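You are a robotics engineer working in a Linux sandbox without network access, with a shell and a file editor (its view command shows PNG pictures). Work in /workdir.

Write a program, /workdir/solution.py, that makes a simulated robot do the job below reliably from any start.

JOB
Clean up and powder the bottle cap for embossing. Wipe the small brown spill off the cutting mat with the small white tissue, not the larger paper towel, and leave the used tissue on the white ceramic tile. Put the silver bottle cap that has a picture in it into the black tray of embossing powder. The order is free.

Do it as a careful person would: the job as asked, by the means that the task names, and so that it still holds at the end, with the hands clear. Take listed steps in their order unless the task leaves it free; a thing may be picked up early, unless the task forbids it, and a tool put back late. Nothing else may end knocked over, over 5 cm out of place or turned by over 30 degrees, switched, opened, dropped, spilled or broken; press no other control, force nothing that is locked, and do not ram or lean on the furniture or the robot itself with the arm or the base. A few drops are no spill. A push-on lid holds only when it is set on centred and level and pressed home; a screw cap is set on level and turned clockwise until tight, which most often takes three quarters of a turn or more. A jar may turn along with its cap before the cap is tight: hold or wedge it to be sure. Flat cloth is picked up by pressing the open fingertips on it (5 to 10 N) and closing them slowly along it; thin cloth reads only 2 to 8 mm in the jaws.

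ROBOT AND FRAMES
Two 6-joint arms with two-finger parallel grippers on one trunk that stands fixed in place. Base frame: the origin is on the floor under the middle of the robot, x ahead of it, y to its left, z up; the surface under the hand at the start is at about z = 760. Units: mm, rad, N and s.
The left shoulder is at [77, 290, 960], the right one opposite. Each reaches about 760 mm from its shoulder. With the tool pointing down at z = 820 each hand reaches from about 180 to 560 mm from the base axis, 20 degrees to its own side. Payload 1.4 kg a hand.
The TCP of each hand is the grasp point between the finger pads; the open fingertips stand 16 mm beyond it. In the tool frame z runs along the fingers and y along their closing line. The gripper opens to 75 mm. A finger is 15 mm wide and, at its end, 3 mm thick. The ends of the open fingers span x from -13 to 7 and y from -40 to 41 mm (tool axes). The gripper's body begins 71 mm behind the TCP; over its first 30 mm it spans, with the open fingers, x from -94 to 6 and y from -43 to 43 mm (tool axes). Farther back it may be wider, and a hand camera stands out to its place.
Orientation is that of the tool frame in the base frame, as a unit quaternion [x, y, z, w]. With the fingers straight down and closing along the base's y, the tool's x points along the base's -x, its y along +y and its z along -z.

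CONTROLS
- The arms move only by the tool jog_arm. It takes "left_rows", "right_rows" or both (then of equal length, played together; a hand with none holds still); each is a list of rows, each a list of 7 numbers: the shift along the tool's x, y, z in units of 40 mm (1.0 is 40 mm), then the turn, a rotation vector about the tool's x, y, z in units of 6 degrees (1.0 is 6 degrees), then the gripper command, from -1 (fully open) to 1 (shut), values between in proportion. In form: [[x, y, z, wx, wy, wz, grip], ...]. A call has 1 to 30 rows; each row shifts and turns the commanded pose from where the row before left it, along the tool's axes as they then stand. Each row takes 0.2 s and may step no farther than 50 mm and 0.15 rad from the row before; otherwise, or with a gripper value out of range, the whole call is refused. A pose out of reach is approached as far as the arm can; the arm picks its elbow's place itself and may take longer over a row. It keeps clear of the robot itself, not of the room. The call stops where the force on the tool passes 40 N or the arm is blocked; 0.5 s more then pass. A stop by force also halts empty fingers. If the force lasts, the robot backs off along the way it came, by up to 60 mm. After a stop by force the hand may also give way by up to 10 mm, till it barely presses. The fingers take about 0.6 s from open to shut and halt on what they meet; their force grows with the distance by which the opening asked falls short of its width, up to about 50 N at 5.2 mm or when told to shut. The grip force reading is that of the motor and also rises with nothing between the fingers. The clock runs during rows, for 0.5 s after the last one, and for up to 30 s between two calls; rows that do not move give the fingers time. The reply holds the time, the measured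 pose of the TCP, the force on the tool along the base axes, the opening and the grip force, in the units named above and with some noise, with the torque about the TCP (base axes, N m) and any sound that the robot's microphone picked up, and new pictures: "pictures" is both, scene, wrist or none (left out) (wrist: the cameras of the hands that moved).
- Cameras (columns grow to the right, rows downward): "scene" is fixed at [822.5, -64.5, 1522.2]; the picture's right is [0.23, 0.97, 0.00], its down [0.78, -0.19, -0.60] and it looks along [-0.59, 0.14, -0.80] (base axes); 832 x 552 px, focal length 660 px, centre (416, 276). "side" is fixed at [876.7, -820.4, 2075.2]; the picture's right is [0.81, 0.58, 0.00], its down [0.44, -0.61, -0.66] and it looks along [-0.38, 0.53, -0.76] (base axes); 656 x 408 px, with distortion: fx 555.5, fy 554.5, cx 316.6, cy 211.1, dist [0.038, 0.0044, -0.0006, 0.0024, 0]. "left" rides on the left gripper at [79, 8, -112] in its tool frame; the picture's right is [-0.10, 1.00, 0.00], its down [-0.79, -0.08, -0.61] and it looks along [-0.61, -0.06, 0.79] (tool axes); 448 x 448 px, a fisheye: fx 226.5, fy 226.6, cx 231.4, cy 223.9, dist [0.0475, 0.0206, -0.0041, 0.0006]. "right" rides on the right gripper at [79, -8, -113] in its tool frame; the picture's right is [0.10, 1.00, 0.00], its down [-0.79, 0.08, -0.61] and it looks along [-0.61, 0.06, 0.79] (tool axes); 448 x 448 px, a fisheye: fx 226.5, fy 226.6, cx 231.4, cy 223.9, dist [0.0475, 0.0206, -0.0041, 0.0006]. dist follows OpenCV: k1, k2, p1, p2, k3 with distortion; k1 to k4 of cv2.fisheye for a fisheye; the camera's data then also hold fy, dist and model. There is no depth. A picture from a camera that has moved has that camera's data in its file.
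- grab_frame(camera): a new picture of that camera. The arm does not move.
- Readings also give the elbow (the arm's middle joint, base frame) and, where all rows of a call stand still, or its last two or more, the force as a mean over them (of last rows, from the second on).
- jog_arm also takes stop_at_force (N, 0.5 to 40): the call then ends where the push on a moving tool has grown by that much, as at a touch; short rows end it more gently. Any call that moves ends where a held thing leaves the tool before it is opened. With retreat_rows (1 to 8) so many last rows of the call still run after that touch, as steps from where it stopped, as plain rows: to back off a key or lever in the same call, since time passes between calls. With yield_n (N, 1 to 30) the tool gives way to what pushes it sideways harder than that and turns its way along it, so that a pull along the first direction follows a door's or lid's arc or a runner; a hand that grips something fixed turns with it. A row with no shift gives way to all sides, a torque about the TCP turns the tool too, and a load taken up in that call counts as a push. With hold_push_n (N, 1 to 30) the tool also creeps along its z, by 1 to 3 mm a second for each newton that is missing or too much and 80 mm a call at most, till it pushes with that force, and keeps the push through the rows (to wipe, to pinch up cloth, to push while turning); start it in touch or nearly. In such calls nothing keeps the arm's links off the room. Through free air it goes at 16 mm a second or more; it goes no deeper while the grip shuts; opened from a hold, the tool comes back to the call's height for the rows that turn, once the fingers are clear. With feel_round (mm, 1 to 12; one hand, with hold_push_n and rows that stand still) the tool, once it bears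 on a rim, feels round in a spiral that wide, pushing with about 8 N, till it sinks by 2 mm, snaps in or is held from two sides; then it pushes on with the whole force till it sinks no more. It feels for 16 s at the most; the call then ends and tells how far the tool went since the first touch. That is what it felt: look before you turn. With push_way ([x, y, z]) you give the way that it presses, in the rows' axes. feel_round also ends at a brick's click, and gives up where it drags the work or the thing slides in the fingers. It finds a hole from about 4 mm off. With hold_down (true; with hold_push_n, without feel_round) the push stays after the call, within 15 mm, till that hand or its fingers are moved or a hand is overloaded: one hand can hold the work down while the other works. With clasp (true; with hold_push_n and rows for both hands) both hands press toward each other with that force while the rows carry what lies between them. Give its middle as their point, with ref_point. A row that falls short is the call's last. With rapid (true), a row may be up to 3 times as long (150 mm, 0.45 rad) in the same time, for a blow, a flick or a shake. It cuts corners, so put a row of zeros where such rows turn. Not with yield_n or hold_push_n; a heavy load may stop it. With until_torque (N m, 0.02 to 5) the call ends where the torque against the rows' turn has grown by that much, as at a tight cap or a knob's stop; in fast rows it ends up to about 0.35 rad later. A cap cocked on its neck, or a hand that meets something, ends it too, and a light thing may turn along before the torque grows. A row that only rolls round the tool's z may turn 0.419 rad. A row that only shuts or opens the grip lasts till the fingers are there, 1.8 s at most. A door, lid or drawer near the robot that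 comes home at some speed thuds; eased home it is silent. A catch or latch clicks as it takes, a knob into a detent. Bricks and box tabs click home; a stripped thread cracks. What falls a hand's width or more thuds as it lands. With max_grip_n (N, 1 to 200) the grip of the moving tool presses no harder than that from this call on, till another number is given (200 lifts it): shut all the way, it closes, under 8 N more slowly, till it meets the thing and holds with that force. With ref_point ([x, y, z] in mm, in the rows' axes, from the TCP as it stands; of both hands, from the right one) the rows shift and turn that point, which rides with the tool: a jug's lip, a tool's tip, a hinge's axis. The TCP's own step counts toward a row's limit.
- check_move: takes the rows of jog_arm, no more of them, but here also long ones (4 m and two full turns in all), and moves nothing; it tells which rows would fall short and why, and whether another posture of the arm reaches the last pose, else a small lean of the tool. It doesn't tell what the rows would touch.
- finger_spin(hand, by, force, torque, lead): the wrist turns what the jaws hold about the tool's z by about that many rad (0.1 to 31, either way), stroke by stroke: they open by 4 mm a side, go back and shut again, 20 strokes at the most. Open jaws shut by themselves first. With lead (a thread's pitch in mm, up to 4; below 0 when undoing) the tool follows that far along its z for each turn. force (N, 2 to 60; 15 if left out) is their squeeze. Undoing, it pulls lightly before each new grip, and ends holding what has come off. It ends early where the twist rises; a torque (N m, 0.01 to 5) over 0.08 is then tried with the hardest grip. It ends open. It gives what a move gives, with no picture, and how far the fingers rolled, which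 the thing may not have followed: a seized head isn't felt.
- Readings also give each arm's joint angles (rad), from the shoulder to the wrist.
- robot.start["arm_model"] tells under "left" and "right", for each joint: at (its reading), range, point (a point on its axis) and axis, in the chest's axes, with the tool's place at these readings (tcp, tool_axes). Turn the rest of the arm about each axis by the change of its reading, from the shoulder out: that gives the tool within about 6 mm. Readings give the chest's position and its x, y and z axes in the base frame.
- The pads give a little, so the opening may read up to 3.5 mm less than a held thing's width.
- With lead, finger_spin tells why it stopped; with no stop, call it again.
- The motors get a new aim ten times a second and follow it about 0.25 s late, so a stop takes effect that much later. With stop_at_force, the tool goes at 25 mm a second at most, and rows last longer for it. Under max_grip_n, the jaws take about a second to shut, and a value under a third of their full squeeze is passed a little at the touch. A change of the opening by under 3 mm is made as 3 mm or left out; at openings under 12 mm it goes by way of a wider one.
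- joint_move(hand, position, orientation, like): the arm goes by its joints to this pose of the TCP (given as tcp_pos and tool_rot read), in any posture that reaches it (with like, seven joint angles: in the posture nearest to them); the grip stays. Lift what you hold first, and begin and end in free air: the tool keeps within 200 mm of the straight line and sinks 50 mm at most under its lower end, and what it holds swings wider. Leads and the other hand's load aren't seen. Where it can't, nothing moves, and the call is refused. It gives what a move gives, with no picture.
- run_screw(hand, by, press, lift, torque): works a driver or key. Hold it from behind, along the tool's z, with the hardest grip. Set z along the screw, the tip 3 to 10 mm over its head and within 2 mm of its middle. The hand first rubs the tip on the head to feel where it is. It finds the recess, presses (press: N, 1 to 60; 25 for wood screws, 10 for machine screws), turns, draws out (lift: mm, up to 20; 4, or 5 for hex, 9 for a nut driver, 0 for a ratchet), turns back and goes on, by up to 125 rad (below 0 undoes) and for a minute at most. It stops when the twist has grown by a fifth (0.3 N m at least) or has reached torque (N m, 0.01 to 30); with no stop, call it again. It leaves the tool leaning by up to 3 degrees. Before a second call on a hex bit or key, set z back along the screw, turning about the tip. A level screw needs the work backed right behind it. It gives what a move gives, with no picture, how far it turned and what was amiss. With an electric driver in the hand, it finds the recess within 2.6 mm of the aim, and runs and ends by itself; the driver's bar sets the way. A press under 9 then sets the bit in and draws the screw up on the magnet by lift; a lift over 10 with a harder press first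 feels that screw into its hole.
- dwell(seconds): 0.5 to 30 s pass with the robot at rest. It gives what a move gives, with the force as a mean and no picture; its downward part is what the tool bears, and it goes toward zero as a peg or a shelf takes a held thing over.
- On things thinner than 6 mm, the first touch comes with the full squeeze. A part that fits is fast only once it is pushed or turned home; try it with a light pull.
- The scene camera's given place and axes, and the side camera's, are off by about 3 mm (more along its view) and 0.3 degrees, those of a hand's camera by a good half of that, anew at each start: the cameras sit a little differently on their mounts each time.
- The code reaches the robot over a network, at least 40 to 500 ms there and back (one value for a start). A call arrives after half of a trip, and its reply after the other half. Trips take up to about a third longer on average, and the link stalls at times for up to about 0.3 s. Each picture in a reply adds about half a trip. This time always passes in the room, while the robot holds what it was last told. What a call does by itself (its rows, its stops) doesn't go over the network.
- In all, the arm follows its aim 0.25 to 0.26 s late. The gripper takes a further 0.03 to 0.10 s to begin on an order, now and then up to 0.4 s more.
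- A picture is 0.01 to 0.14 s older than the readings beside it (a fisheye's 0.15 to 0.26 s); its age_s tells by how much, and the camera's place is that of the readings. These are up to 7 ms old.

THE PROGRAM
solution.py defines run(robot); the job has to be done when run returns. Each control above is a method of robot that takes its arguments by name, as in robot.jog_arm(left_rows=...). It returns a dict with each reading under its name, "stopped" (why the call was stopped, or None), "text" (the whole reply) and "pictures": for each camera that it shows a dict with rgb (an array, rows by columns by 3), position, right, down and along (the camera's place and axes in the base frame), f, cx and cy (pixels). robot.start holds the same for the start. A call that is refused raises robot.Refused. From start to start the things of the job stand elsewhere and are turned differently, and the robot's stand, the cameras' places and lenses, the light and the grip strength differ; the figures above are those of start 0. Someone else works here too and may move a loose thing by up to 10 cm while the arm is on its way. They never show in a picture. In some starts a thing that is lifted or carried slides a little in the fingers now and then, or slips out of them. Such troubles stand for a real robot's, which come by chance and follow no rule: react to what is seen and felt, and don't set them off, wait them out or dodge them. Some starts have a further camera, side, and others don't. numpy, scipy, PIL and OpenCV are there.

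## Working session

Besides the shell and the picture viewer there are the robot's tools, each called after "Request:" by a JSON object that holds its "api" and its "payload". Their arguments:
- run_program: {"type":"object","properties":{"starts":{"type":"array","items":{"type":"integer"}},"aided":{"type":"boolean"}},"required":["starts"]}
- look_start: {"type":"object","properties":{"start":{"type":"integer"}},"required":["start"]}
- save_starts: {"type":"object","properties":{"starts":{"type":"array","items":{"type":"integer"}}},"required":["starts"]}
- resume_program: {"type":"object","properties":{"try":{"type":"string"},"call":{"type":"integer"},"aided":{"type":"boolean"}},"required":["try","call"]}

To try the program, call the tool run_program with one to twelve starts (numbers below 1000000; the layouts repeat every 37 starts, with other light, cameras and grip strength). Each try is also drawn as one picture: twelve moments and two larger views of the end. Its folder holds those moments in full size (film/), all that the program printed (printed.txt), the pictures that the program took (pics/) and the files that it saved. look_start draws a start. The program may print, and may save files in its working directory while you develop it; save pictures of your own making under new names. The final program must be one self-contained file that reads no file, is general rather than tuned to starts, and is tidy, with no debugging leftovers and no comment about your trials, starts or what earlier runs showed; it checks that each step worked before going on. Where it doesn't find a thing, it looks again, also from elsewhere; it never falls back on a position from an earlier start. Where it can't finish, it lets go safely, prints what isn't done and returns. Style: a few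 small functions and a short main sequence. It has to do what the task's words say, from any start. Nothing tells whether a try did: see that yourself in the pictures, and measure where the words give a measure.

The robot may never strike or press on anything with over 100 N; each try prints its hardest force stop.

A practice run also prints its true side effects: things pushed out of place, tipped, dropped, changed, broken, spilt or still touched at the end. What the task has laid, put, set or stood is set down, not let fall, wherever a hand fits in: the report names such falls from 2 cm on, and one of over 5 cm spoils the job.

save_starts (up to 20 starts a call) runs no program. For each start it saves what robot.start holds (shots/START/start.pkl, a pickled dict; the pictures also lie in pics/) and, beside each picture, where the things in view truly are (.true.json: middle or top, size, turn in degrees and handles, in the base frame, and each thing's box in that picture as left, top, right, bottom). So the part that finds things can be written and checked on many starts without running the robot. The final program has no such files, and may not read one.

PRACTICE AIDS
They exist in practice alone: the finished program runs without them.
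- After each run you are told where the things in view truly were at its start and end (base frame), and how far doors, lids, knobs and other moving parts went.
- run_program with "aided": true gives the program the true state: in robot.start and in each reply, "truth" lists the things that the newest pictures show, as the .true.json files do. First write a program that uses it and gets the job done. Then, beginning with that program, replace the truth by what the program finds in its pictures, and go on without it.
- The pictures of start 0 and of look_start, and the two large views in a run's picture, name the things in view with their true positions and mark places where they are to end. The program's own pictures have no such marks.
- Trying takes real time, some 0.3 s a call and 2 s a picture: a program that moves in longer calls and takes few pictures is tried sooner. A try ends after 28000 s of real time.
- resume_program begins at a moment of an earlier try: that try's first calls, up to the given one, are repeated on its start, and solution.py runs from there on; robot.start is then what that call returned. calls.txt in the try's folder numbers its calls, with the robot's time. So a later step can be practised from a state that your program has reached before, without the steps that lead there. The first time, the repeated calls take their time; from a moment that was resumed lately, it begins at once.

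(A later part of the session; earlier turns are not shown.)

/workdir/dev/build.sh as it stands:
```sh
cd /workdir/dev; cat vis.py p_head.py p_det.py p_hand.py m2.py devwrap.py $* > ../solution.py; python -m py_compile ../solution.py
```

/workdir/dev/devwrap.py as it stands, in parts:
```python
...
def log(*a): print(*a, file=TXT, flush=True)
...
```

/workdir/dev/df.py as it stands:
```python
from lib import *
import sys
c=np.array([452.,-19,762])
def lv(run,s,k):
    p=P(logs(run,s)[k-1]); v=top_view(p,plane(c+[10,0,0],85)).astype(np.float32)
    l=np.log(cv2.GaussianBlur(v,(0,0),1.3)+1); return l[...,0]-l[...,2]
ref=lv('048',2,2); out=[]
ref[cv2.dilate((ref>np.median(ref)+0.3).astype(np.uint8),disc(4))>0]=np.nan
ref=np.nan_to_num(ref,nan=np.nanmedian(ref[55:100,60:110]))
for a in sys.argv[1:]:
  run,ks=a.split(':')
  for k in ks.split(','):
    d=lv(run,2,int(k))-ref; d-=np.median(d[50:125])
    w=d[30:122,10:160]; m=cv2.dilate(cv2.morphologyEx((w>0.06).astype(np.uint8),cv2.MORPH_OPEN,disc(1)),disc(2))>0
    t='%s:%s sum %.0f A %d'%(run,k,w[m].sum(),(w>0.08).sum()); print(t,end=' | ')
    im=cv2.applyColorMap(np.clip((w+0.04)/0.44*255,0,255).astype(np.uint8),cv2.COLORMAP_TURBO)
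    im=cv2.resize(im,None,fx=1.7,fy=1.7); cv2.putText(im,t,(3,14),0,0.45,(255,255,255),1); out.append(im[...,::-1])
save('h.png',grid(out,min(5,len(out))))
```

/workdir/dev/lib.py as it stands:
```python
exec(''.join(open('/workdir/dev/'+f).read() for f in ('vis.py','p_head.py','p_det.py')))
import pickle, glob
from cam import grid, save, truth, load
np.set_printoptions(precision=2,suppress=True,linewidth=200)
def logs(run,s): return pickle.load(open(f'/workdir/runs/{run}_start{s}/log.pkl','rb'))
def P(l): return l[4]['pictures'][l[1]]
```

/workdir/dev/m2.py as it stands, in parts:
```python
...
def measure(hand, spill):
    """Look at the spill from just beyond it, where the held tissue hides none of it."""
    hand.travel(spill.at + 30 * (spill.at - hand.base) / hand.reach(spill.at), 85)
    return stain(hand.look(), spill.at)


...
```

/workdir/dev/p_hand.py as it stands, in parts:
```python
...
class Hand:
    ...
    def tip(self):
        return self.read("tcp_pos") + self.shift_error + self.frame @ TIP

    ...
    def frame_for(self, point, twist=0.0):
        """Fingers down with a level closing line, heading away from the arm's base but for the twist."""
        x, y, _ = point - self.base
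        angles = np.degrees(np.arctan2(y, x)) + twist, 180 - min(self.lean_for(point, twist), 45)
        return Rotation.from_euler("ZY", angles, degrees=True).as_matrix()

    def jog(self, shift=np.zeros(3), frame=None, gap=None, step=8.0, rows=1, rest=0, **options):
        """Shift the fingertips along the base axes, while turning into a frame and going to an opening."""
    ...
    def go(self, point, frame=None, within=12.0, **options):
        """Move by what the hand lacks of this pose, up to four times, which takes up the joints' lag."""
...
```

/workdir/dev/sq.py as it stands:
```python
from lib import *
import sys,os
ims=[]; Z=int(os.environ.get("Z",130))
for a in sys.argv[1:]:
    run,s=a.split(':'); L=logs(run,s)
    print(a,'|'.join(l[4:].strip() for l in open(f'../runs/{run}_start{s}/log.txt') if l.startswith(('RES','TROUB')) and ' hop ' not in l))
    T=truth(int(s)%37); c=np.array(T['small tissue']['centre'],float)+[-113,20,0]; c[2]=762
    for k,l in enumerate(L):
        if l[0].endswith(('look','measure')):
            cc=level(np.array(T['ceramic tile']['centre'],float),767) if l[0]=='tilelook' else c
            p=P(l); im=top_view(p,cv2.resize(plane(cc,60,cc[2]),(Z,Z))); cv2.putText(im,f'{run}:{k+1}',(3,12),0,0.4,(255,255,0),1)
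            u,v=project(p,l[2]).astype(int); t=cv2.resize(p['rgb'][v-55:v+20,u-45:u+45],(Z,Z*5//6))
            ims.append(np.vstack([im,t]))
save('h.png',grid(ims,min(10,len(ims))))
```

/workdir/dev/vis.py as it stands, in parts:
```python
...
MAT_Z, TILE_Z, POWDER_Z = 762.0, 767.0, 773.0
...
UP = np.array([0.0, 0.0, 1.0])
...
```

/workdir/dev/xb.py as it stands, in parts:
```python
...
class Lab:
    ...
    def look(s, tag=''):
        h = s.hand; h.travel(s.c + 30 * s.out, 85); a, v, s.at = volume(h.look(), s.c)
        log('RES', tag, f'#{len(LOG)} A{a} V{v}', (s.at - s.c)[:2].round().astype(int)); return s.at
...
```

Request:
{"api": "resume_program", "payload": {"try": "063_start2", "call": 85}}

```text
start 2: the program ran to its end; ended at 339 s after 96 calls; force stops 0; side effects: wipe is still touched; picture: runs/064_start2/film.png
truly, at the start (base frame, mm): small tissue middle [565.0, -39.0, 763.0], its own corners [[529.0, -29.0, 762.0], [546.0, -71.0, 762.0], [601.0, -49.0, 762.0], [585.0, -7.0, 762.0]], 100% lying open; ceramic tile top [300.0, -100.0, 767.0], turned -93.0 degrees; picture bottle cap middle [526.0, 105.0, 764.0], turned -98.0 degrees; powder tray middle [482.0, 269.0, 783.0], turned -158.0 degrees; ceramic tile middle [300.0, -100.0, 763.0], turned -90.0 degrees; circle punch middle [583.0, -193.0, 787.0], turned 78.0 degrees; punch lever middle [588.0, -222.0, 797.0], turned to -0.0 degrees (shut 0.0, open 14.0); teaspoon middle [502.0, 470.0, 768.0], turned 0.0 degrees
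truly, at the end (base frame, mm): small tissue middle [481.0, -3.0, 851.0], its own corners [[476.0, -7.0, 851.0], [477.0, -11.0, 851.0], [495.0, 3.0, 848.0], [488.0, 1.0, 850.0]], 14% lying open; ceramic tile top [300.0, -100.0, 767.0], turned -93.0 degrees; picture bottle cap middle [526.0, 105.0, 764.0], turned -98.0 degrees; powder tray middle [482.0, 269.0, 783.0], turned -158.0 degrees; ink pad lid middle [662.0, 2.0, 775.0], turned 59.0 degrees; embossing ink pad middle [662.0, 2.0, 768.0], turned 59.0 degrees; circle punch middle [583.0, -193.0, 787.0], turned 78.0 degrees; ceramic tile middle [300.0, -100.0, 763.0], turned -90.0 degrees; cutting mat middle [701.0, 0.0, 761.0], turned -90.0 degrees; punch lever middle [588.0, -222.0, 797.0], turned to -0.0 degrees (shut 0.0, open 14.0); lighter safety switch middle [728.0, -73.0, 772.0], slid to 0.0 (shut 0.0, open 5.0); blank bottle cap middle [637.0, -222.0, 776.0], turned -90.0 degrees; utility lighter middle [802.0, -78.0, 772.0], turned -90.0 degrees; wooden block middle [670.0, -236.0, 768.0], turned -12.0 degrees; paper towel middle [779.0, -30.0, 762.0], its own corners [[796.0, 50.0, 762.0], [704.0, -64.0, 762.0], [762.0, -110.0, 762.0], [853.0, 4.0, 762.0]], 100% lying open; lighter trigger middle [773.0, -84.0, 773.0], slid to -0.0 (shut 0.0, open 8.0)
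truly, parts that move: punch lever turns from 0 (shut) to 14 (open) degrees: -0 at the start, -0 to -0 on the way, -0 at the end; lighter safety switch slides from 0 (shut) to 5 (open) mm: 0 at the start, 0 to 0 on the way, 0 at the end; lighter trigger slides from 0 (shut) to 8 (open) mm: -0 at the start, -0 to -0 on the way, -0 at the end
```

```bash
cd /workdir/dev; python df.py 064:2,3,4,5,6,7,8;  Z=180 python sq.py 064:2
```

```text
064:2 sum 156 A 754 | 064:3 sum 198 A 998 | 064:4 sum 200 A 942 | 064:5 sum 229 A 1094 | 064:6 sum 230 A 1100 | 064:7 sum 237 A 1193 | 064:8 sum 244 A 1190 | 064:2 start #2 A548 V110 [-4  4]|z1..4 #3 A819 V161 [-10   6]|z1..2 #4 A716 V159 [-14   7]|z1..2 #5 A845 V176 [-12  -1]|z1..1 #6 A895 V190 [-15   3]|z1..5 #7 A863 V181 [-16   5]|z1..3 #8 A915 V189 [-15 -13]
```

View /workdir/dev/h.png

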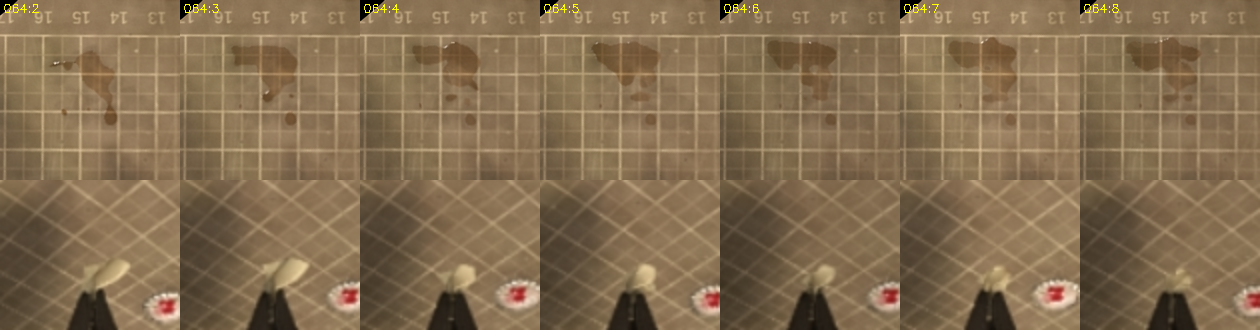

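```bash
cd /workdir/dev; cat > xw.py <<'E'

def wipe(hand, spill):
    brown, at = measure(hand, spill)
    spill.brown = np.maximum(spill.brown, brown)
    kind = int(hand.chart['position'][0] * 100) % 2; log('RES kind', kind)
    for rep in range(3 - kind):
        frame = hand.frame_for(at)
        hand.go(at + 30 * UP, frame); hand.look()
        hand.go(at + 16 * UP, frame, 4); hand.go(at + 6 * UP, frame, 2)
        if not rep: hand.robot.dwell(seconds=4)
        zs = []
        for x, s in zip(((0, 8, 16, 8), (0, 5, 10, 15, 20, 25, 15, 10))[kind], (1, -1) * 5):
            hand.jog(at + [x, s * 42, 4] - hand.tip, frame, step=10); zs.append(hand.tip[2] - MAT_Z)
        log('RES z%.0f..%.0f' % (min(zs), max(zs)))
        brown, _ = measure(hand, spill)
        spill.gone = np.all(brown < [0.45, 0.36] * spill.brown)
E
sh build.sh xw.py
```

```text
(no output)
```

Request:
{"api": "run_program", "payload": {"starts": [154,124,125,126,127,129,130,131,133,134]}}

```text
start 154: the program ran to its end; ended at 272 s after 155 calls; force stops 0; side effects: none; picture: runs/065_start154/film.png
truly, at the start (base frame, mm): small tissue middle [565.0, -38.0, 763.0], its own corners [[529.0, -29.0, 762.0], [546.0, -71.0, 763.0], [601.0, -47.0, 762.0], [584.0, -6.0, 762.0]], 100% lying open; ceramic tile top [300.0, -100.0, 767.0], turned -93.0 degrees; picture bottle cap middle [574.0, -75.0, 764.0], turned -139.0 degrees; powder tray middle [469.0, 235.0, 783.0], turned 166.0 degrees; ceramic tile middle [300.0, -100.0, 763.0], turned -90.0 degrees; punch lever middle [588.0, -222.0, 797.0], turned to -0.0 degrees (shut 0.0, open 14.0); circle punch middle [583.0, -193.0, 787.0], turned 78.0 degrees; tweezers middle [478.0, -408.0, 764.0], turned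 0.0 degrees; tweezers leaf middle [480.0, -414.0, 764.0], turned to -0.0 degrees (shut 0.0, open 5.0); blank bottle cap middle [637.0, -222.0, 776.0], turned -90.0 degrees; ink pad lid middle [662.0, 2.0, 775.0], turned 59.0 degrees; wooden block middle [670.0, -236.0, 768.0], turned -12.0 degrees; embossing ink pad middle [662.0, 2.0, 768.0], turned 59.0 degrees
truly, at the end (base frame, mm): small tissue middle [302.0, -99.0, 769.0], its own corners [[288.0, -92.0, 767.0], [288.0, -109.0, 767.0], [313.0, -101.0, 768.0], [311.0, -85.0, 769.0]], 27% lying open; ceramic tile top [300.0, -100.0, 767.0], turned -93.0 degrees; picture bottle cap middle [469.0, 235.0, 774.0], turned -103.0 degrees; powder tray middle [469.0, 235.0, 783.0], turned 166.0 degrees
truly, parts that move: punch lever turns from 0 (shut) to 14 (open) degrees: -0 at the start, -0 to -0 on the way, -0 at the end; tweezers leaf turns from 0 (shut) to 5 (open) degrees: -0 at the start, -0 to -0 on the way, -0 at the end; heat tool switch slides from 0 (shut) to 12 (open) mm: 0 at the start, 0 to 0 on the way, 0 at the end; lighter safety switch slides from 0 (shut) to 5 (open) mm: 0 at the start, 0 to 0 on the way, 0 at the end; lighter trigger slides from 0 (shut) to 8 (open) mm: -0 at the start, -0 to -0 on the way, -0 at the end

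start 124: the program ran to its end; ended at 253 s after 136 calls; force stops 0; side effects: none; picture: runs/065_start124/film.png
truly, at the start (base frame, mm): small tissue middle [565.0, -139.0, 763.0], its own corners [[529.0, -129.0, 762.0], [546.0, -171.0, 762.0], [601.0, -149.0, 762.0], [585.0, -107.0, 762.0]], 100% lying open; ceramic tile top [300.0, -200.0, 767.0], turned -93.0 degrees; picture bottle cap middle [509.0, -43.0, 764.0], turned 138.0 degrees; powder tray middle [481.0, 161.0, 783.0], turned 125.0 degrees; ceramic tile middle [300.0, -200.0, 763.0], turned -90.0 degrees; circle punch middle [583.0, -293.0, 787.0], turned 78.0 degrees; punch lever middle [588.0, -322.0, 797.0], turned to -0.0 degrees (shut 0.0, open 14.0); ink pad lid middle [662.0, -98.0, 775.0], turned 59.0 degrees; embossing ink pad middle [662.0, -98.0, 768.0], turned 59.0 degrees; blank bottle cap middle [637.0, -322.0, 776.0], turned -90.0 degrees
truly, at the end (base frame, mm): small tissue middle [304.0, -204.0, 769.0], its own corners [[284.0, -201.0, 767.0], [298.0, -220.0, 772.0], [320.0, -201.0, 770.0], [310.0, -201.0, 767.0]], 27% lying open; ceramic tile top [300.0, -200.0, 767.0], turned -93.0 degrees; picture bottle cap middle [473.0, 158.0, 774.0], turned 155.0 degrees; powder tray middle [481.0, 161.0, 783.0], turned 125.0 degrees
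truly, parts that move: punch lever turns from 0 (shut) to 14 (open) degrees: -0 at the start, -0 to -0 on the way, -0 at the end; tweezers leaf turns from 0 (shut) to 5 (open) degrees: -0 at the start, -0 to -0 on the way, -0 at the end; heat tool switch slides from 0 (shut) to 12 (open) mm: 0 at the start, 0 to 0 on the way, 0 at the end; lighter trigger slides from 0 (shut) to 8 (open) mm: -0 at the start, -0 to -0 on the way, -0 at the end; lighter safety switch slides from 0 (shut) to 5 (open) mm: 0 at the start, 0 to 0 on the way, 0 at the end

start 125: the program ran to its end; ended at 400 s after 194 calls; force stops 0; side effects: none; picture: runs/065_start125/film.png
truly, at the start (base frame, mm): small tissue middle [615.0, -139.0, 763.0], its own corners [[579.0, -129.0, 762.0], [596.0, -171.0, 762.0], [651.0, -149.0, 762.0], [635.0, -107.0, 762.0]], 100% lying open; ceramic tile top [350.0, -200.0, 767.0], turned -93.0 degrees; picture bottle cap middle [597.0, -179.0, 764.0], turned -131.0 degrees; powder tray middle [573.0, 163.0, 783.0], turned -85.0 degrees; ceramic tile middle [350.0, -200.0, 763.0], turned -90.0 degrees; circle punch middle [633.0, -293.0, 787.0], turned 78.0 degrees; punch lever middle [638.0, -322.0, 797.0], turned to -0.0 degrees (shut 0.0, open 14.0)
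truly, at the end (base frame, mm): small tissue middle [366.0, -202.0, 769.0], its own corners [[354.0, -194.0, 767.0], [362.0, -214.0, 767.0], [373.0, -210.0, 771.0], [377.0, -202.0, 772.0]], 29% lying open; ceramic tile top [350.0, -200.0, 767.0], turned -93.0 degrees; picture bottle cap middle [563.0, 151.0, 774.0], turned -91.0 degrees; powder tray middle [573.0, 163.0, 783.0], turned -85.0 degrees
truly, parts that move: punch lever turns from 0 (shut) to 14 (open) degrees: -0 at the start, -0 to -0 on the way, -0 at the end; tweezers leaf turns from 0 (shut) to 5 (open) degrees: -0 at the start, -0 to -0 on the way, -0 at the end; lighter safety switch slides from 0 (shut) to 5 (open) mm: 0 at the start, 0 to 0 on the way, 0 at the end; lighter trigger slides from 0 (shut) to 8 (open) mm: -0 at the start, -0 to -0 on the way, -0 at the end

start 126: the program ran to its end; ended at 398 s after 156 calls; force stops 0; side effects: none; picture: runs/065_start126/film.png
truly, at the start (base frame, mm): small tissue middle [565.0, -89.0, 763.0], its own corners [[529.0, -79.0, 762.0], [546.0, -121.0, 762.0], [601.0, -99.0, 762.0], [585.0, -57.0, 762.0]], 100% lying open; ceramic tile top [300.0, -150.0, 767.0], turned -93.0 degrees; picture bottle cap middle [469.0, 56.0, 764.0], turned 60.0 degrees; powder tray middle [493.0, 248.0, 783.0], turned 153.0 degrees; ceramic tile middle [300.0, -150.0, 763.0], turned -90.0 degrees; circle punch middle [583.0, -243.0, 787.0], turned 78.0 degrees; punch lever middle [588.0, -272.0, 797.0], turned to -0.0 degrees (shut 0.0, open 14.0); teaspoon middle [502.0, 420.0, 768.0], turned 0.0 degrees; blank bottle cap middle [637.0, -272.0, 776.0], turned -90.0 degrees; tweezers middle [478.0, -458.0, 764.0], turned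 0.0 degrees; ink pad lid middle [662.0, -48.0, 775.0], turned 59.0 degrees; embossing ink pad middle [662.0, -48.0, 768.0], turned 59.0 degrees; tweezers leaf middle [480.0, -464.0, 764.0], turned to -0.0 degrees (shut 0.0, open 5.0)
truly, at the end (base frame, mm): small tissue middle [301.0, -150.0, 769.0], its own corners [[282.0, -149.0, 767.0], [291.0, -168.0, 767.0], [312.0, -142.0, 767.0], [304.0, -142.0, 767.0]], 21% lying open; ceramic tile top [300.0, -150.0, 767.0], turned -93.0 degrees; picture bottle cap middle [486.0, 242.0, 774.0], turned 84.0 degrees; powder tray middle [493.0, 248.0, 783.0], turned 153.0 degrees
truly, parts that move: punch lever turns from 0 (shut) to 14 (open) degrees: -0 at the start, -0 to -0 on the way, -0 at the end; tweezers leaf turns from 0 (shut) to 5 (open) degrees: -0 at the start, -0 to -0 on the way, -0 at the end; heat tool switch slides from 0 (shut) to 12 (open) mm: 0 at the start, 0 to 0 on the way, 0 at the end; lighter safety switch slides from 0 (shut) to 5 (open) mm: 0 at the start, 0 to 0 on the way, 0 at the end; lighter trigger slides from 0 (shut) to 8 (open) mm: -0 at the start, -0 to -0 on the way, -0 at the end
Trying again: the cap is not in the fingers

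start 127: the program ran to its end; ended at 374 s after 192 calls; force stops 0; side effects: none; picture: runs/065_start127/film.png
truly, at the start (base frame, mm): small tissue middle [615.0, -139.0, 763.0], its own corners [[579.0, -129.0, 762.0], [596.0, -171.0, 762.0], [651.0, -149.0, 762.0], [635.0, -107.0, 762.0]], 100% lying open; ceramic tile top [350.0, -200.0, 767.0], turned -93.0 degrees; picture bottle cap middle [620.0, -13.0, 764.0], turned -37.0 degrees; powder tray middle [543.0, 204.0, 783.0], turned 41.0 degrees; ceramic tile middle [350.0, -200.0, 763.0], turned -90.0 degrees; circle punch middle [633.0, -293.0, 787.0], turned 78.0 degrees; punch lever middle [638.0, -322.0, 797.0], turned to -0.0 degrees (shut 0.0, open 14.0)
truly, at the end (base frame, mm): small tissue middle [355.0, -200.0, 769.0], its own corners [[338.0, -204.0, 767.0], [362.0, -218.0, 771.0], [373.0, -197.0, 768.0], [358.0, -192.0, 767.0]], 33% lying open; ceramic tile top [350.0, -200.0, 767.0], turned -93.0 degrees; picture bottle cap middle [534.0, 202.0, 774.0], turned -4.0 degrees; powder tray middle [543.0, 204.0, 783.0], turned 41.0 degrees
truly, parts that move: punch lever turns from 0 (shut) to 14 (open) degrees: -0 at the start, -0 to -0 on the way, -0 at the end; tweezers leaf turns from 0 (shut) to 5 (open) degrees: -0 at the start, -0 to -0 on the way, -0 at the end; lighter safety switch slides from 0 (shut) to 5 (open) mm: 0 at the start, 0 to 0 on the way, 0 at the end; lighter trigger slides from 0 (shut) to 8 (open) mm: -0 at the start, -0 to -0 on the way, -0 at the end

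start 129: the program ran to its end; ended at 337 s after 151 calls; force stops 0; side effects: none; picture: runs/065_start129/film.png
truly, at the start (base frame, mm): small tissue middle [565.0, -39.0, 763.0], its own corners [[529.0, -29.0, 762.0], [546.0, -71.0, 762.0], [601.0, -49.0, 762.0], [585.0, -7.0, 762.0]], 100% lying open; ceramic tile top [300.0, -100.0, 767.0], turned -93.0 degrees; picture bottle cap middle [570.0, 95.0, 764.0], turned -66.0 degrees; powder tray middle [515.0, 244.0, 783.0], turned -99.0 degrees; ceramic tile middle [300.0, -100.0, 763.0], turned -90.0 degrees; punch lever middle [589.0, -222.0, 797.0], turned to -0.0 degrees (shut 0.0, open 14.0); circle punch middle [583.0, -193.0, 787.0], turned 78.0 degrees
truly, at the end (base frame, mm): small tissue middle [301.0, -97.0, 769.0], its own corners [[290.0, -98.0, 767.0], [294.0, -107.0, 771.0], [315.0, -95.0, 769.0], [306.0, -82.0, 767.0]], 24% lying open; ceramic tile top [300.0, -100.0, 767.0], turned -93.0 degrees; picture bottle cap middle [506.0, 238.0, 774.0], turned -52.0 degrees; powder tray middle [515.0, 244.0, 783.0], turned -99.0 degrees; tea light middle [460.0, -620.0, 772.0], turned -90.0 degrees
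truly, parts that move: punch lever turns from 0 (shut) to 14 (open) degrees: -0 at the start, -0 to -0 on the way, -0 at the end; tweezers leaf turns from 0 (shut) to 5 (open) degrees: -0 at the start, -0 to -0 on the way, -0 at the end; heat tool switch slides from 0 (shut) to 12 (open) mm: 0 at the start, 0 to 0 on the way, 0 at the end; lighter safety switch slides from 0 (shut) to 5 (open) mm: 0 at the start, 0 to 0 on the way, 0 at the end; lighter trigger slides from 0 (shut) to 8 (open) mm: -0 at the start, -0 to -0 on the way, -0 at the end

start 130: the program ran to its end; ended at 341 s after 171 calls; force stops 0; side effects: none; picture: runs/065_start130/film.png
truly, at the start (base frame, mm): small tissue middle [565.0, -139.0, 763.0], its own corners [[529.0, -129.0, 762.0], [546.0, -171.0, 762.0], [601.0, -149.0, 762.0], [585.0, -107.0, 762.0]], 100% lying open; ceramic tile top [300.0, -200.0, 767.0], turned -93.0 degrees; picture bottle cap middle [537.0, -95.0, 764.0], turned 27.0 degrees; powder tray middle [471.0, 67.0, 783.0], turned 96.0 degrees; ceramic tile middle [300.0, -200.0, 763.0], turned -90.0 degrees; punch lever middle [588.0, -322.0, 797.0], turned to -0.0 degrees (shut 0.0, open 14.0); circle punch middle [583.0, -293.0, 787.0], turned 78.0 degrees; tweezers middle [478.0, -508.0, 764.0], turned 0.0 degrees; tweezers leaf middle [480.0, -514.0, 764.0], turned to -0.0 degrees (shut 0.0, open 5.0); wooden block middle [670.0, -336.0, 768.0], turned -12.0 degrees; ink pad lid middle [662.0, -98.0, 775.0], turned 59.0 degrees
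truly, at the end (base frame, mm): small tissue middle [300.0, -198.0, 769.0], its own corners [[287.0, -196.0, 767.0], [288.0, -210.0, 767.0], [320.0, -192.0, 767.0], [305.0, -186.0, 769.0]], 20% lying open; ceramic tile top [300.0, -200.0, 767.0], turned -93.0 degrees; picture bottle cap middle [475.0, 70.0, 774.0], turned 27.0 degrees; powder tray middle [471.0, 67.0, 783.0], turned 96.0 degrees
truly, parts that move: punch lever turns from 0 (shut) to 14 (open) degrees: -0 at the start, -0 to -0 on the way, -0 at the end; tweezers leaf turns from 0 (shut) to 5 (open) degrees: -0 at the start, -0 to -0 on the way, -0 at the end; heat tool switch slides from 0 (shut) to 12 (open) mm: 0 at the start, 0 to 0 on the way, 0 at the end; lighter safety switch slides from 0 (shut) to 5 (open) mm: 0 at the start, 0 to 0 on the way, 0 at the end; lighter trigger slides from 0 (shut) to 8 (open) mm: -0 at the start, -0 to -0 on the way, -0 at the end
Trying again: the cap is not in the fingers

start 131: the program ran to its end; ended at 284 s after 137 calls; force stops 0; side effects: none; picture: runs/065_start131/film.png
truly, at the start (base frame, mm): small tissue middle [615.0, -89.0, 763.0], its own corners [[579.0, -79.0, 762.0], [596.0, -121.0, 762.0], [651.0, -99.0, 762.0], [635.0, -57.0, 762.0]], 100% lying open; ceramic tile top [350.0, -150.0, 767.0], turned -93.0 degrees; picture bottle cap middle [588.0, 39.0, 764.0], turned 96.0 degrees; powder tray middle [529.0, 246.0, 783.0], turned 50.0 degrees; ceramic tile middle [350.0, -150.0, 763.0], turned -90.0 degrees; punch lever middle [638.0, -272.0, 797.0], turned to -0.0 degrees (shut 0.0, open 14.0); circle punch middle [633.0, -243.0, 787.0], turned 78.0 degrees; tweezers middle [528.0, -458.0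, 764.0], turned 0.0 degrees
truly, at the end (base frame, mm): small tissue middle [347.0, -147.0, 769.0], its own corners [[334.0, -145.0, 767.0], [340.0, -162.0, 767.0], [367.0, -148.0, 767.0], [352.0, -141.0, 767.0]], 29% lying open; ceramic tile top [350.0, -150.0, 767.0], turned -93.0 degrees; picture bottle cap middle [523.0, 245.0, 774.0], turned 130.0 degrees; powder tray middle [529.0, 246.0, 783.0], turned 50.0 degrees
truly, parts that move: punch lever turns from 0 (shut) to 14 (open) degrees: -0 at the start, -0 to -0 on the way, -0 at the end; tweezers leaf turns from 0 (shut) to 5 (open) degrees: -0 at the start, -0 to -0 on the way, -0 at the end; heat tool switch slides from 0 (shut) to 12 (open) mm: 0 at the start, 0 to 0 on the way, 0 at the end; lighter safety switch slides from 0 (shut) to 5 (open) mm: 0 at the start, 0 to 0 on the way, 0 at the end; lighter trigger slides from 0 (shut) to 8 (open) mm: -0 at the start, -0 to -0 on the way, -0 at the end
Trying again: the cap is not in the fingers

start 133: the program ran to its end; ended at 294 s after 170 calls; force stops 0; side effects: none; picture: runs/065_start133/film.png
truly, at the start (base frame, mm): small tissue middle [565.0, -139.0, 763.0], its own corners [[529.0, -129.0, 762.0], [546.0, -171.0, 762.0], [601.0, -149.0, 762.0], [585.0, -107.0, 762.0]], 100% lying open; ceramic tile top [300.0, -200.0, 767.0], turned -93.0 degrees; picture bottle cap middle [544.0, -73.0, 764.0], turned -123.0 degrees; powder tray middle [510.0, 82.0, 783.0], turned -90.0 degrees; ceramic tile middle [300.0, -200.0, 763.0], turned -90.0 degrees; punch lever middle [588.0, -322.0, 797.0], turned to -0.0 degrees (shut 0.0, open 14.0); circle punch middle [583.0, -293.0, 787.0], turned 78.0 degrees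; tweezers middle [478.0, -508.0, 764.0], turned 0.0 degrees; tweezers leaf middle [480.0, -514.0, 764.0], turned to -0.0 degrees (shut 0.0, open 5.0); blank bottle cap middle [637.0, -322.0, 776.0], turned -90.0 degrees; wooden block middle [670.0, -336.0, 768.0], turned -12.0 degrees; ink pad lid middle [662.0, -98.0, 775.0], turned 59.0 degrees; embossing ink pad middle [662.0, -98.0, 768.0], turned 59.0 degrees
truly, at the end (base frame, mm): small tissue middle [311.0, -191.0, 771.0], its own corners [[307.0, -184.0, 770.0], [315.0, -208.0, 773.0], [313.0, -174.0, 767.0], [307.0, -192.0, 771.0]], 21% lying open; ceramic tile top [300.0, -200.0, 767.0], turned -93.0 degrees; picture bottle cap middle [505.0, 78.0, 774.0], turned -107.0 degrees; powder tray middle [510.0, 82.0, 783.0], turned -90.0 degrees
truly, parts that move: punch lever turns from 0 (shut) to 14 (open) degrees: -0 at the start, -0 to -0 on the way, -0 at the end; tweezers leaf turns from 0 (shut) to 5 (open) degrees: -0 at the start, -0 to -0 on the way, -0 at the end; heat tool switch slides from 0 (shut) to 12 (open) mm: 0 at the start, 0 to 0 on the way, 0 at the end; lighter safety switch slides from 0 (shut) to 5 (open) mm: 0 at the start, 0 to 0 on the way, 0 at the end; lighter trigger slides from 0 (shut) to 8 (open) mm: -0 at the start, -0 to -0 on the way, -0 at the end

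start 134: the program ran to its end; ended at 270 s after 151 calls; force stops 0; side effects: none; picture: runs/065_start134/film.png
truly, at the start (base frame, mm): small tissue middle [565.0, -89.0, 763.0], its own corners [[529.0, -79.0, 762.0], [546.0, -121.0, 762.0], [601.0, -99.0, 762.0], [585.0, -57.0, 762.0]], 100% lying open; ceramic tile top [300.0, -150.0, 767.0], turned -93.0 degrees; picture bottle cap middle [576.0, -32.0, 764.0], turned 29.0 degrees; powder tray middle [493.0, 211.0, 783.0], turned -47.0 degrees; ceramic tile middle [300.0, -150.0, 763.0], turned -90.0 degrees; punch lever middle [588.0, -272.0, 797.0], turned to -0.0 degrees (shut 0.0, open 14.0); circle punch middle [583.0, -243.0, 787.0], turned 78.0 degrees; tweezers middle [478.0, -458.0, 764.0], turned 0.0 degrees; blank bottle cap middle [637.0, -272.0, 776.0], turned -90.0 degrees; tweezers leaf middle [480.0, -464.0, 764.0], turned to -0.0 degrees (shut 0.0, open 5.0)
truly, at the end (base frame, mm): small tissue middle [308.0, -150.0, 769.0], its own corners [[308.0, -167.0, 767.0], [314.0, -153.0, 767.0], [310.0, -131.0, 767.0], [312.0, -139.0, 767.0]], 19% lying open; ceramic tile top [300.0, -150.0, 767.0], turned -93.0 degrees; picture bottle cap middle [481.0, 202.0, 774.0], turned 60.0 degrees; powder tray middle [493.0, 211.0, 783.0], turned -47.0 degrees
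truly, parts that move: punch lever turns from 0 (shut) to 14 (open) degrees: -0 at the start, -0 to -0 on the way, -0 at the end; tweezers leaf turns from 0 (shut) to 5 (open) degrees: -0 at the start, -0 to -0 on the way, -0 at the end; heat tool switch slides from 0 (shut) to 12 (open) mm: 0 at the start, 0 to 0 on the way, 0 at the end; lighter safety switch slides from 0 (shut) to 5 (open) mm: 0 at the start, 0 to 0 on the way, 0 at the end; lighter trigger slides from 0 (shut) to 8 (open) mm: -0 at the start, -0 to -0 on the way, -0 at the end
```

```bash
cd /workdir/dev; cat ev.sh; cat xw.py; sh ev.sh 065 300
```

```text
# events of a run
for d in /workdir/runs/$1_start*; do echo "== ${d##*/}: $(grep -hE '^(RES|TROUBLE|cream|red|Traceback|target)' $d/log.txt | sed -E "s@ \[[^]]*\] lead@ lead@; s@ offset.*@@; s@TROUBLE Trying again:@!!@" | cut -c1-70 | tr '\n' '|' | cut -c1-${2:-400})"; done

def wipe(hand, spill):
    brown, at = measure(hand, spill)
    spill.brown = np.maximum(spill.brown, brown)
    kind = int(hand.chart['position'][0] * 100) % 2; log('RES kind', kind)
    for rep in range(3 - kind):
        frame = hand.frame_for(at)
        hand.go(at + 30 * UP, frame); hand.look()
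        hand.go(at + 16 * UP, frame, 4); hand.go(at + 6 * UP, frame, 2)
        if not rep: hand.robot.dwell(seconds=4)
        zs = []
        for x, s in zip(((0, 8, 16, 8), (0, 5, 10, 15, 20, 25, 15, 10))[kind], (1, -1) * 5):
            hand.jog(at + [x, s * 42, 4] - hand.tip, frame, step=10); zs.append(hand.tip[2] - MAT_Z)
        log('RES z%.0f..%.0f' % (min(zs), max(zs)))
        brown, _ = measure(hand, spill)
        spill.gone = np.all(brown < [0.45, 0.36] * spill.brown)
== 065_start124: cream inf|target tissue lead 0.3 lean 21|RES 12 642 1.29|RES kind 0|RES z2..3|RES 14 163 0.41|RES z2..5|RES 16 144 0.38|RES z2..3|RES 18 138 0.31|cream 4|cream 6|red False|target cap lead 1.6 lean 27|red True|
== 065_start125: cream inf|target tissue lead 1.3 lean 30|RES 11 661 1.29|RES kind 0|RES z2..7|RES 13 141 0.32|RES z2..5|RES 15 164 0.29|RES z2..5|RES 17 147 0.28|cream 31|cream 16|cream 16|red False|target cap lead 3.2 lean 24|red False|target cap lead 1.1 lean 21|red True|
== 065_start126: cream inf|target tissue lead 1.2 lean 21|RES 11 651 1.35|RES kind 1|RES z1..5|RES 13 159 0.37|RES z1..7|RES 15 168 0.29|cream 2|cream 1|red False|target cap lead -1.3 lean 21|!! the cap is not in the fingers|red False|target cap lead 3.3 lean 21|red True|
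== 065_start127: cream inf|target tissue lead -0.0 lean 29|RES 11 725 1.39|RES kind 0|RES z2..3|RES 13 95 0.34|RES z2..5|RES 15 114 0.31|RES z2..3|RES 17 112 0.28|cream 29|cream 6|cream 6|red False|target cap lead 2.0 lean 43|red False|target cap lead 0.9 lean 21|red True|
== 065_start129: cream inf|target tissue lead 1.4 lean 28|RES 11 709 1.38|RES kind 0|RES z4..5|RES 13 123 0.36|RES z3..4|RES 15 106 0.27|RES z4..4|RES 17 102 0.30|cream 25|cream 7|cream 7|red False|target cap lead -0.1 lean 22|red True|
== 065_start130: cream inf|target tissue lead 0.3 lean 21|RES 11 662 1.31|RES kind 0|RES z3..5|RES 13 102 0.40|RES z3..5|RES 15 147 0.39|RES z3..5|RES 17 143 0.39|cream 4|cream 4|red False|target cap lead -0.1 lean 21|!! the cap is not in the fingers|red False|target cap lead 3.2 lean 21|red True|
== 065_start131: cream inf|target tissue lead 0.6 lean 33|RES 11 635 1.28|RES kind 1|RES z2..3|RES 13 141 0.33|RES z2..6|RES 15 144 0.27|cream 4|cream 3|red False|target cap lead 1.3 lean 31|!! the cap is not in the fingers|red True|
== 065_start133: cream inf|target tissue lead 0.3 lean 22|RES 11 640 1.25|RES kind 0|RES z0..7|RES 13 179 0.39|RES z1..8|RES 15 188 0.35|RES z1..4|RES 17 182 0.32|cream 33|cream inf|cream 18|cream 17|red False|target cap lead 0.0 lean 21|red True|
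== 065_start134: cream inf|target tissue lead 0.7 lean 21|RES 11 634 1.27|RES kind 0|RES z0..7|RES 13 141 0.37|RES z1..6|RES 15 140 0.34|RES z2..3|RES 17 130 0.27|cream 38|cream 11|cream 10|red False|target cap lead 2.8 lean 39|red True|
== 065_start154: cream inf|target tissue lead 0.9 lean 27|RES 11 652 1.22|RES kind 0|RES z2..3|RES 13 182 0.35|RES z3..5|RES 15 186 0.32|RES z4..4|RES 17 190 0.33|cream 33|cream 5|cream 4|red False|target cap lead 3.6 lean 45|red True|
```

```bash
cd /workdir/dev; cat m2.py
```

```text
# ---------------------------------------------------------------- looking, picking and placing

def nearest(hands, point):
    """The hand nearest to a place; the other one makes way."""
    hand, other = sorted(hands, key=lambda hand: hand.reach(point))
    other.park()
    return hand


def overview(hands, camera="scene"):
    """A picture of a fixed camera, with the arms out of its way."""
    for hand in hands:
        hand.park()
    return hands[0].robot.grab_frame(camera=camera)["pictures"][camera]


def views(hands):
    """New pictures of the desk: from the fixed cameras first, then from the hands."""
    for camera in ("scene", "side"):
        if camera in hands[0].robot.start["pictures"]:
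            yield overview(hands, camera)
    for x, y in LOOKOUTS:
        point = np.array([x, y, MAT_Z])
        hand = nearest(hands, point)
        hand.travel(point, 130)
        yield hand.look()


def locate(hands, thing, align=True):
    """Look for a thing from close by: where it last was, then wherever a search of the desk suggests."""
    for guess in itertools.chain([thing], (thing.find(pic, MIDDLE, ANYWHERE) for pic in views(hands))):
        if guess and guess.at is not None and min(hand.reach(guess.at) for hand in hands) < 690:
            hand = nearest(hands, guess.at)
            hand.travel(guess.at + 30 * (hand.base - guess.at) / hand.reach(guess.at), 120)
            pic = hand.look(align)
            found = thing.find(pic, guess.at, CLOSE)
            if found:
                thing.at, found.pic = found.at, pic
                return found
    raise Trouble(f"the {thing.name} was not found")


def plan_grip(hands, thing, goal):
    """The hand and twist with room for the fingers, an upright grip and reach for the goal; best one not yet tried."""
    at, tall = thing.at, tall_things(overview(hands), thing.at)

    def cost(option):
        hand, twist = option
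        lean, cramped = hand.lean_for(at, twist), np.sum(tall * footprint(hand.frame_for(at, twist)))
        leaning = max(lean, min(hand.lean_for(goal), 40)) + 0.3 * lean + 10 * max(lean - 45, 0)
        return cramped / 15 + leaning + 0.05 * abs(twist) + 4 * thing.tried.count(option)

    thing.tried.append(min(itertools.product(hands, range(-60, 61, 15)), key=cost))
    return thing.tried[-1]


def approach(hand, thing, twist):
    """Come down over a thing, watching it, and rest the fingertips on the mat on either side of its middle."""
    hand.travel(thing.at, CARRY, twist, gap=thing.opening)
    for height in (60, 34):
        hand.go(level(thing.at, MAT_Z + height), hand.frame_for(thing.at, twist), 8)
        found = thing.find(hand.look(), thing.at, 40)
        if not found or apart(found.at, thing.at) > 25:
            raise Trouble(f"the {thing.name} is no longer where it was")
        thing.at = level(found.at, MAT_Z)
    slid = apart(thing.at, hand.gripped_at)
    if 2 < slid < 45:  # a grip that misses pushes the thing to the side where the fingers should have been
        hand.grip_offset += 2 * (thing.at - hand.gripped_at) / slid
    for height, within in ((18, 8), (6, 3)):
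        hand.go(thing.at + hand.grip_offset + height * UP, hand.frame_for(thing.at, twist), within)
    hand.press(thing.depth)


def pick(hands, thing, goal):
    """Find a thing, close the fingers of the best hand on it slowly, and lift it."""
    locate(hands, thing)
    hand, twist = plan_grip(hands, thing, goal)
    approach(hand, thing, twist)
    hand.gripped_at, thing.find = thing.at, thing.find_handled
    for force in thing.squeezes:
        hand.jog(gap=thing.shut, rows=int((hand.gap - thing.shut) / 3.1), rest=3, max_grip_n=force)
        hand.held = thing
    hand.jog((thing.depth + 10) * UP)
    hand.rise()
    return hand


def set_down(hand, at):
    """Lower what the hand holds onto a place, let go of it and rise."""
    frame, thing = hand.frame_for(at), hand.held
    for height, within in ((40, 10), (20, 8), (8, 5), (0, 3)):
        hand.go(at + (thing.hangs + height) * UP, frame, within)
    hand.held, thing.at = None, at
    hand.jog(gap=thing.release, rows=8, rest=2)
    hand.go(at + 45 * UP, frame, 8)


def put(hand, place):
    """Carry the held thing up to its place, make sure where that is now, and set it down there."""
    for aside, height in ((place.aside, CARRY), (0, CARRY), (0, 130), (0, CARRY)):
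        ray = place.at - hand.base
        turn = np.copysign(aside, np.cross(ray, hand.tip - hand.base)[2])
        hand.travel(hand.base + Rotation.from_euler("z", turn, degrees=True).apply(ray), height, -2.5 * turn)
        found = place.find(hand.look(align=False), place.at, CLOSE)
        if found:
            moved, place.at = apart(found.at, place.at), found.at
            if moved < 25:
                return set_down(hand, level(place.at, place.surface))
    raise Trouble(f"the {place.name} is no longer where it was")


# ---------------------------------------------------------------- the job

def measure(hand, spill):
    """Look at the spill from just beyond it, where the held tissue hides none of it."""
    hand.travel(spill.at + 30 * (spill.at - hand.base) / hand.reach(spill.at), 85)
    return stain(hand.look(), spill.at)


def wipe(hand, spill):
    """Dab, wipe to and fro with the fingertips clear of the mat, and dab again, till only a thin film shows."""
    brown, at = measure(hand, spill)
    spill.brown = np.maximum(spill.brown, brown)
    for lower in (0, 2, 4):
        frame, low = hand.frame_for(at), at + (3 - lower) * UP
        hand.go(at + 30 * UP, frame)
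        hand.look()
        hand.go(low + 8 * UP, frame, 4)
        hand.go(low, frame, 3)
        hand.robot.dwell(seconds=12)
        for aside in (0, 25, -25, 25, -25, 0):
            hand.go(low + aside * frame[:, 1] + 6 * UP, frame, 4, step=4)
        hand.go(low, frame, 3)
        hand.robot.dwell(seconds=15)
        brown, at = measure(hand, spill)
        spill.gone = np.all(brown < [0.45, 0.36] * spill.brown)
        if spill.gone:
            return


def shed(hand, tile):
    """A wet tissue may cling to a finger: pin it on the tile with the other one and open the jaws, till it stays."""
    at = level(tile.at, TILE_Z)
    frame = hand.frame_for(at)
    for sign in (1, -1) * 4:
        if tissue_offset(hand.look(align=False), at) < 22:
            return
        side = sign * frame[:, 1]
        rolled = Rotation.from_rotvec(0.35 * np.cross(UP, side)).as_matrix() @ frame
        hand.go(at + 14 * side + 22 * UP, rolled, 6, gap=12)
        hand.go(at + 8 * UP, rolled, 4)
        hand.press(8)
        hand.jog(-18 * sign * rolled[:, 1] - 8 * UP, gap=48, rows=9, rest=2)
        hand.jog(22 * UP)
        hand.go(at + 45 * UP, frame, 8)


def clean_up(hands, spill, tissue, tile):
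    """Whether the used tissue lies on the tile; if not, wipe the spill with it and bring it there."""
    if tissue_offset(locate(hands, tile, align=False).pic, tile.at) < 35 and np.any(spill.brown):
        return True
    if spill.at is None:
        locate(hands, spill)
    hand = pick(hands, tissue, tile.at)
    if not spill.gone:
        wipe(hand, spill)
    put(hand, tile)
    shed(hand, tile)


def powder_cap(hands, cap, tray):
    """Whether the cap lies in the tray; if not, bring it there, or to where the other hand can take it."""
    if bears_cap(locate(hands, tray, align=False).pic, tray.at):
        return True
    room = find_room(overview(hands), MIDDLE, 80)
    hand = pick(hands, cap, tray.at)
    if hand.lean_for(tray.at) < 40:
        put(hand, tray)
    else:
        hand.travel(room, CARRY)
        hand.look()
        set_down(hand, room)


def withdraw(hands):
    for hand in hands:
        hand.park()
    return True


def persist(step, hands, *things):
    """Repeat a step till it finds its work done; what a failed try leaves in a hand is put back first."""
    for _ in range(TRIES):
        try:
            for hand in hands:
                if hand.held:
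                    hand.travel(hand.gripped_at, CARRY)
                    set_down(hand, hand.gripped_at)
            if step(hands, *things):
                return True
        except (Trouble, hands[0].robot.Refused) as trouble:
            print(f"Trying again: {trouble}")
    return False


def make_chart(hands):
    chart = overview(hands)
    for hand in hands:
        hand.chart = chart
    return True


def things():
    """What the job is about: how each thing is found, and how it is gripped or what is set down on it."""
    spill = SimpleNamespace(name="spill", find=find_spill, at=None, brown=0, gone=False)
    tile = SimpleNamespace(name="tile", find=find_tile, at=None, surface=TILE_Z, aside=0)
    tray = SimpleNamespace(name="tray", find=find_tray, at=None, surface=POWDER_Z, aside=15)
    tissue = SimpleNamespace(name="tissue", find=find_tissue, find_handled=find_handled_tissue, at=None, tried=[],
                             opening=24, depth=18, shut=1.0, squeezes=[200], thinnest=0.5, hangs=11, release=40)
    cap = SimpleNamespace(name="cap", find=find_cap, find_handled=find_handled_cap, at=None, tried=[],
                          opening=45, depth=14, shut=0.0, squeezes=[4, 15], thinnest=24, hangs=2, release=48)
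    return spill, tissue, tile, cap, tray


def run(robot):
    hands = [Hand(robot, name) for name in ("left", "right")]
    spill, tissue, tile, cap, tray = things()
    if not persist(make_chart, hands):
        return print("Not done: anything, for the arms do not move out of the camera's view.")
    if not persist(clean_up, hands, spill, tissue, tile):
        print("Not done: the used tissue is not on the tile.")
    if not spill.gone:
        print("Not done: the spill is not wiped off.")
    if not persist(powder_cap, hands, cap, tray):
        print("Not done: the cap is not in the tray.")
    if not persist(withdraw, hands):
        print("Not done: the hands are not clear.")
```

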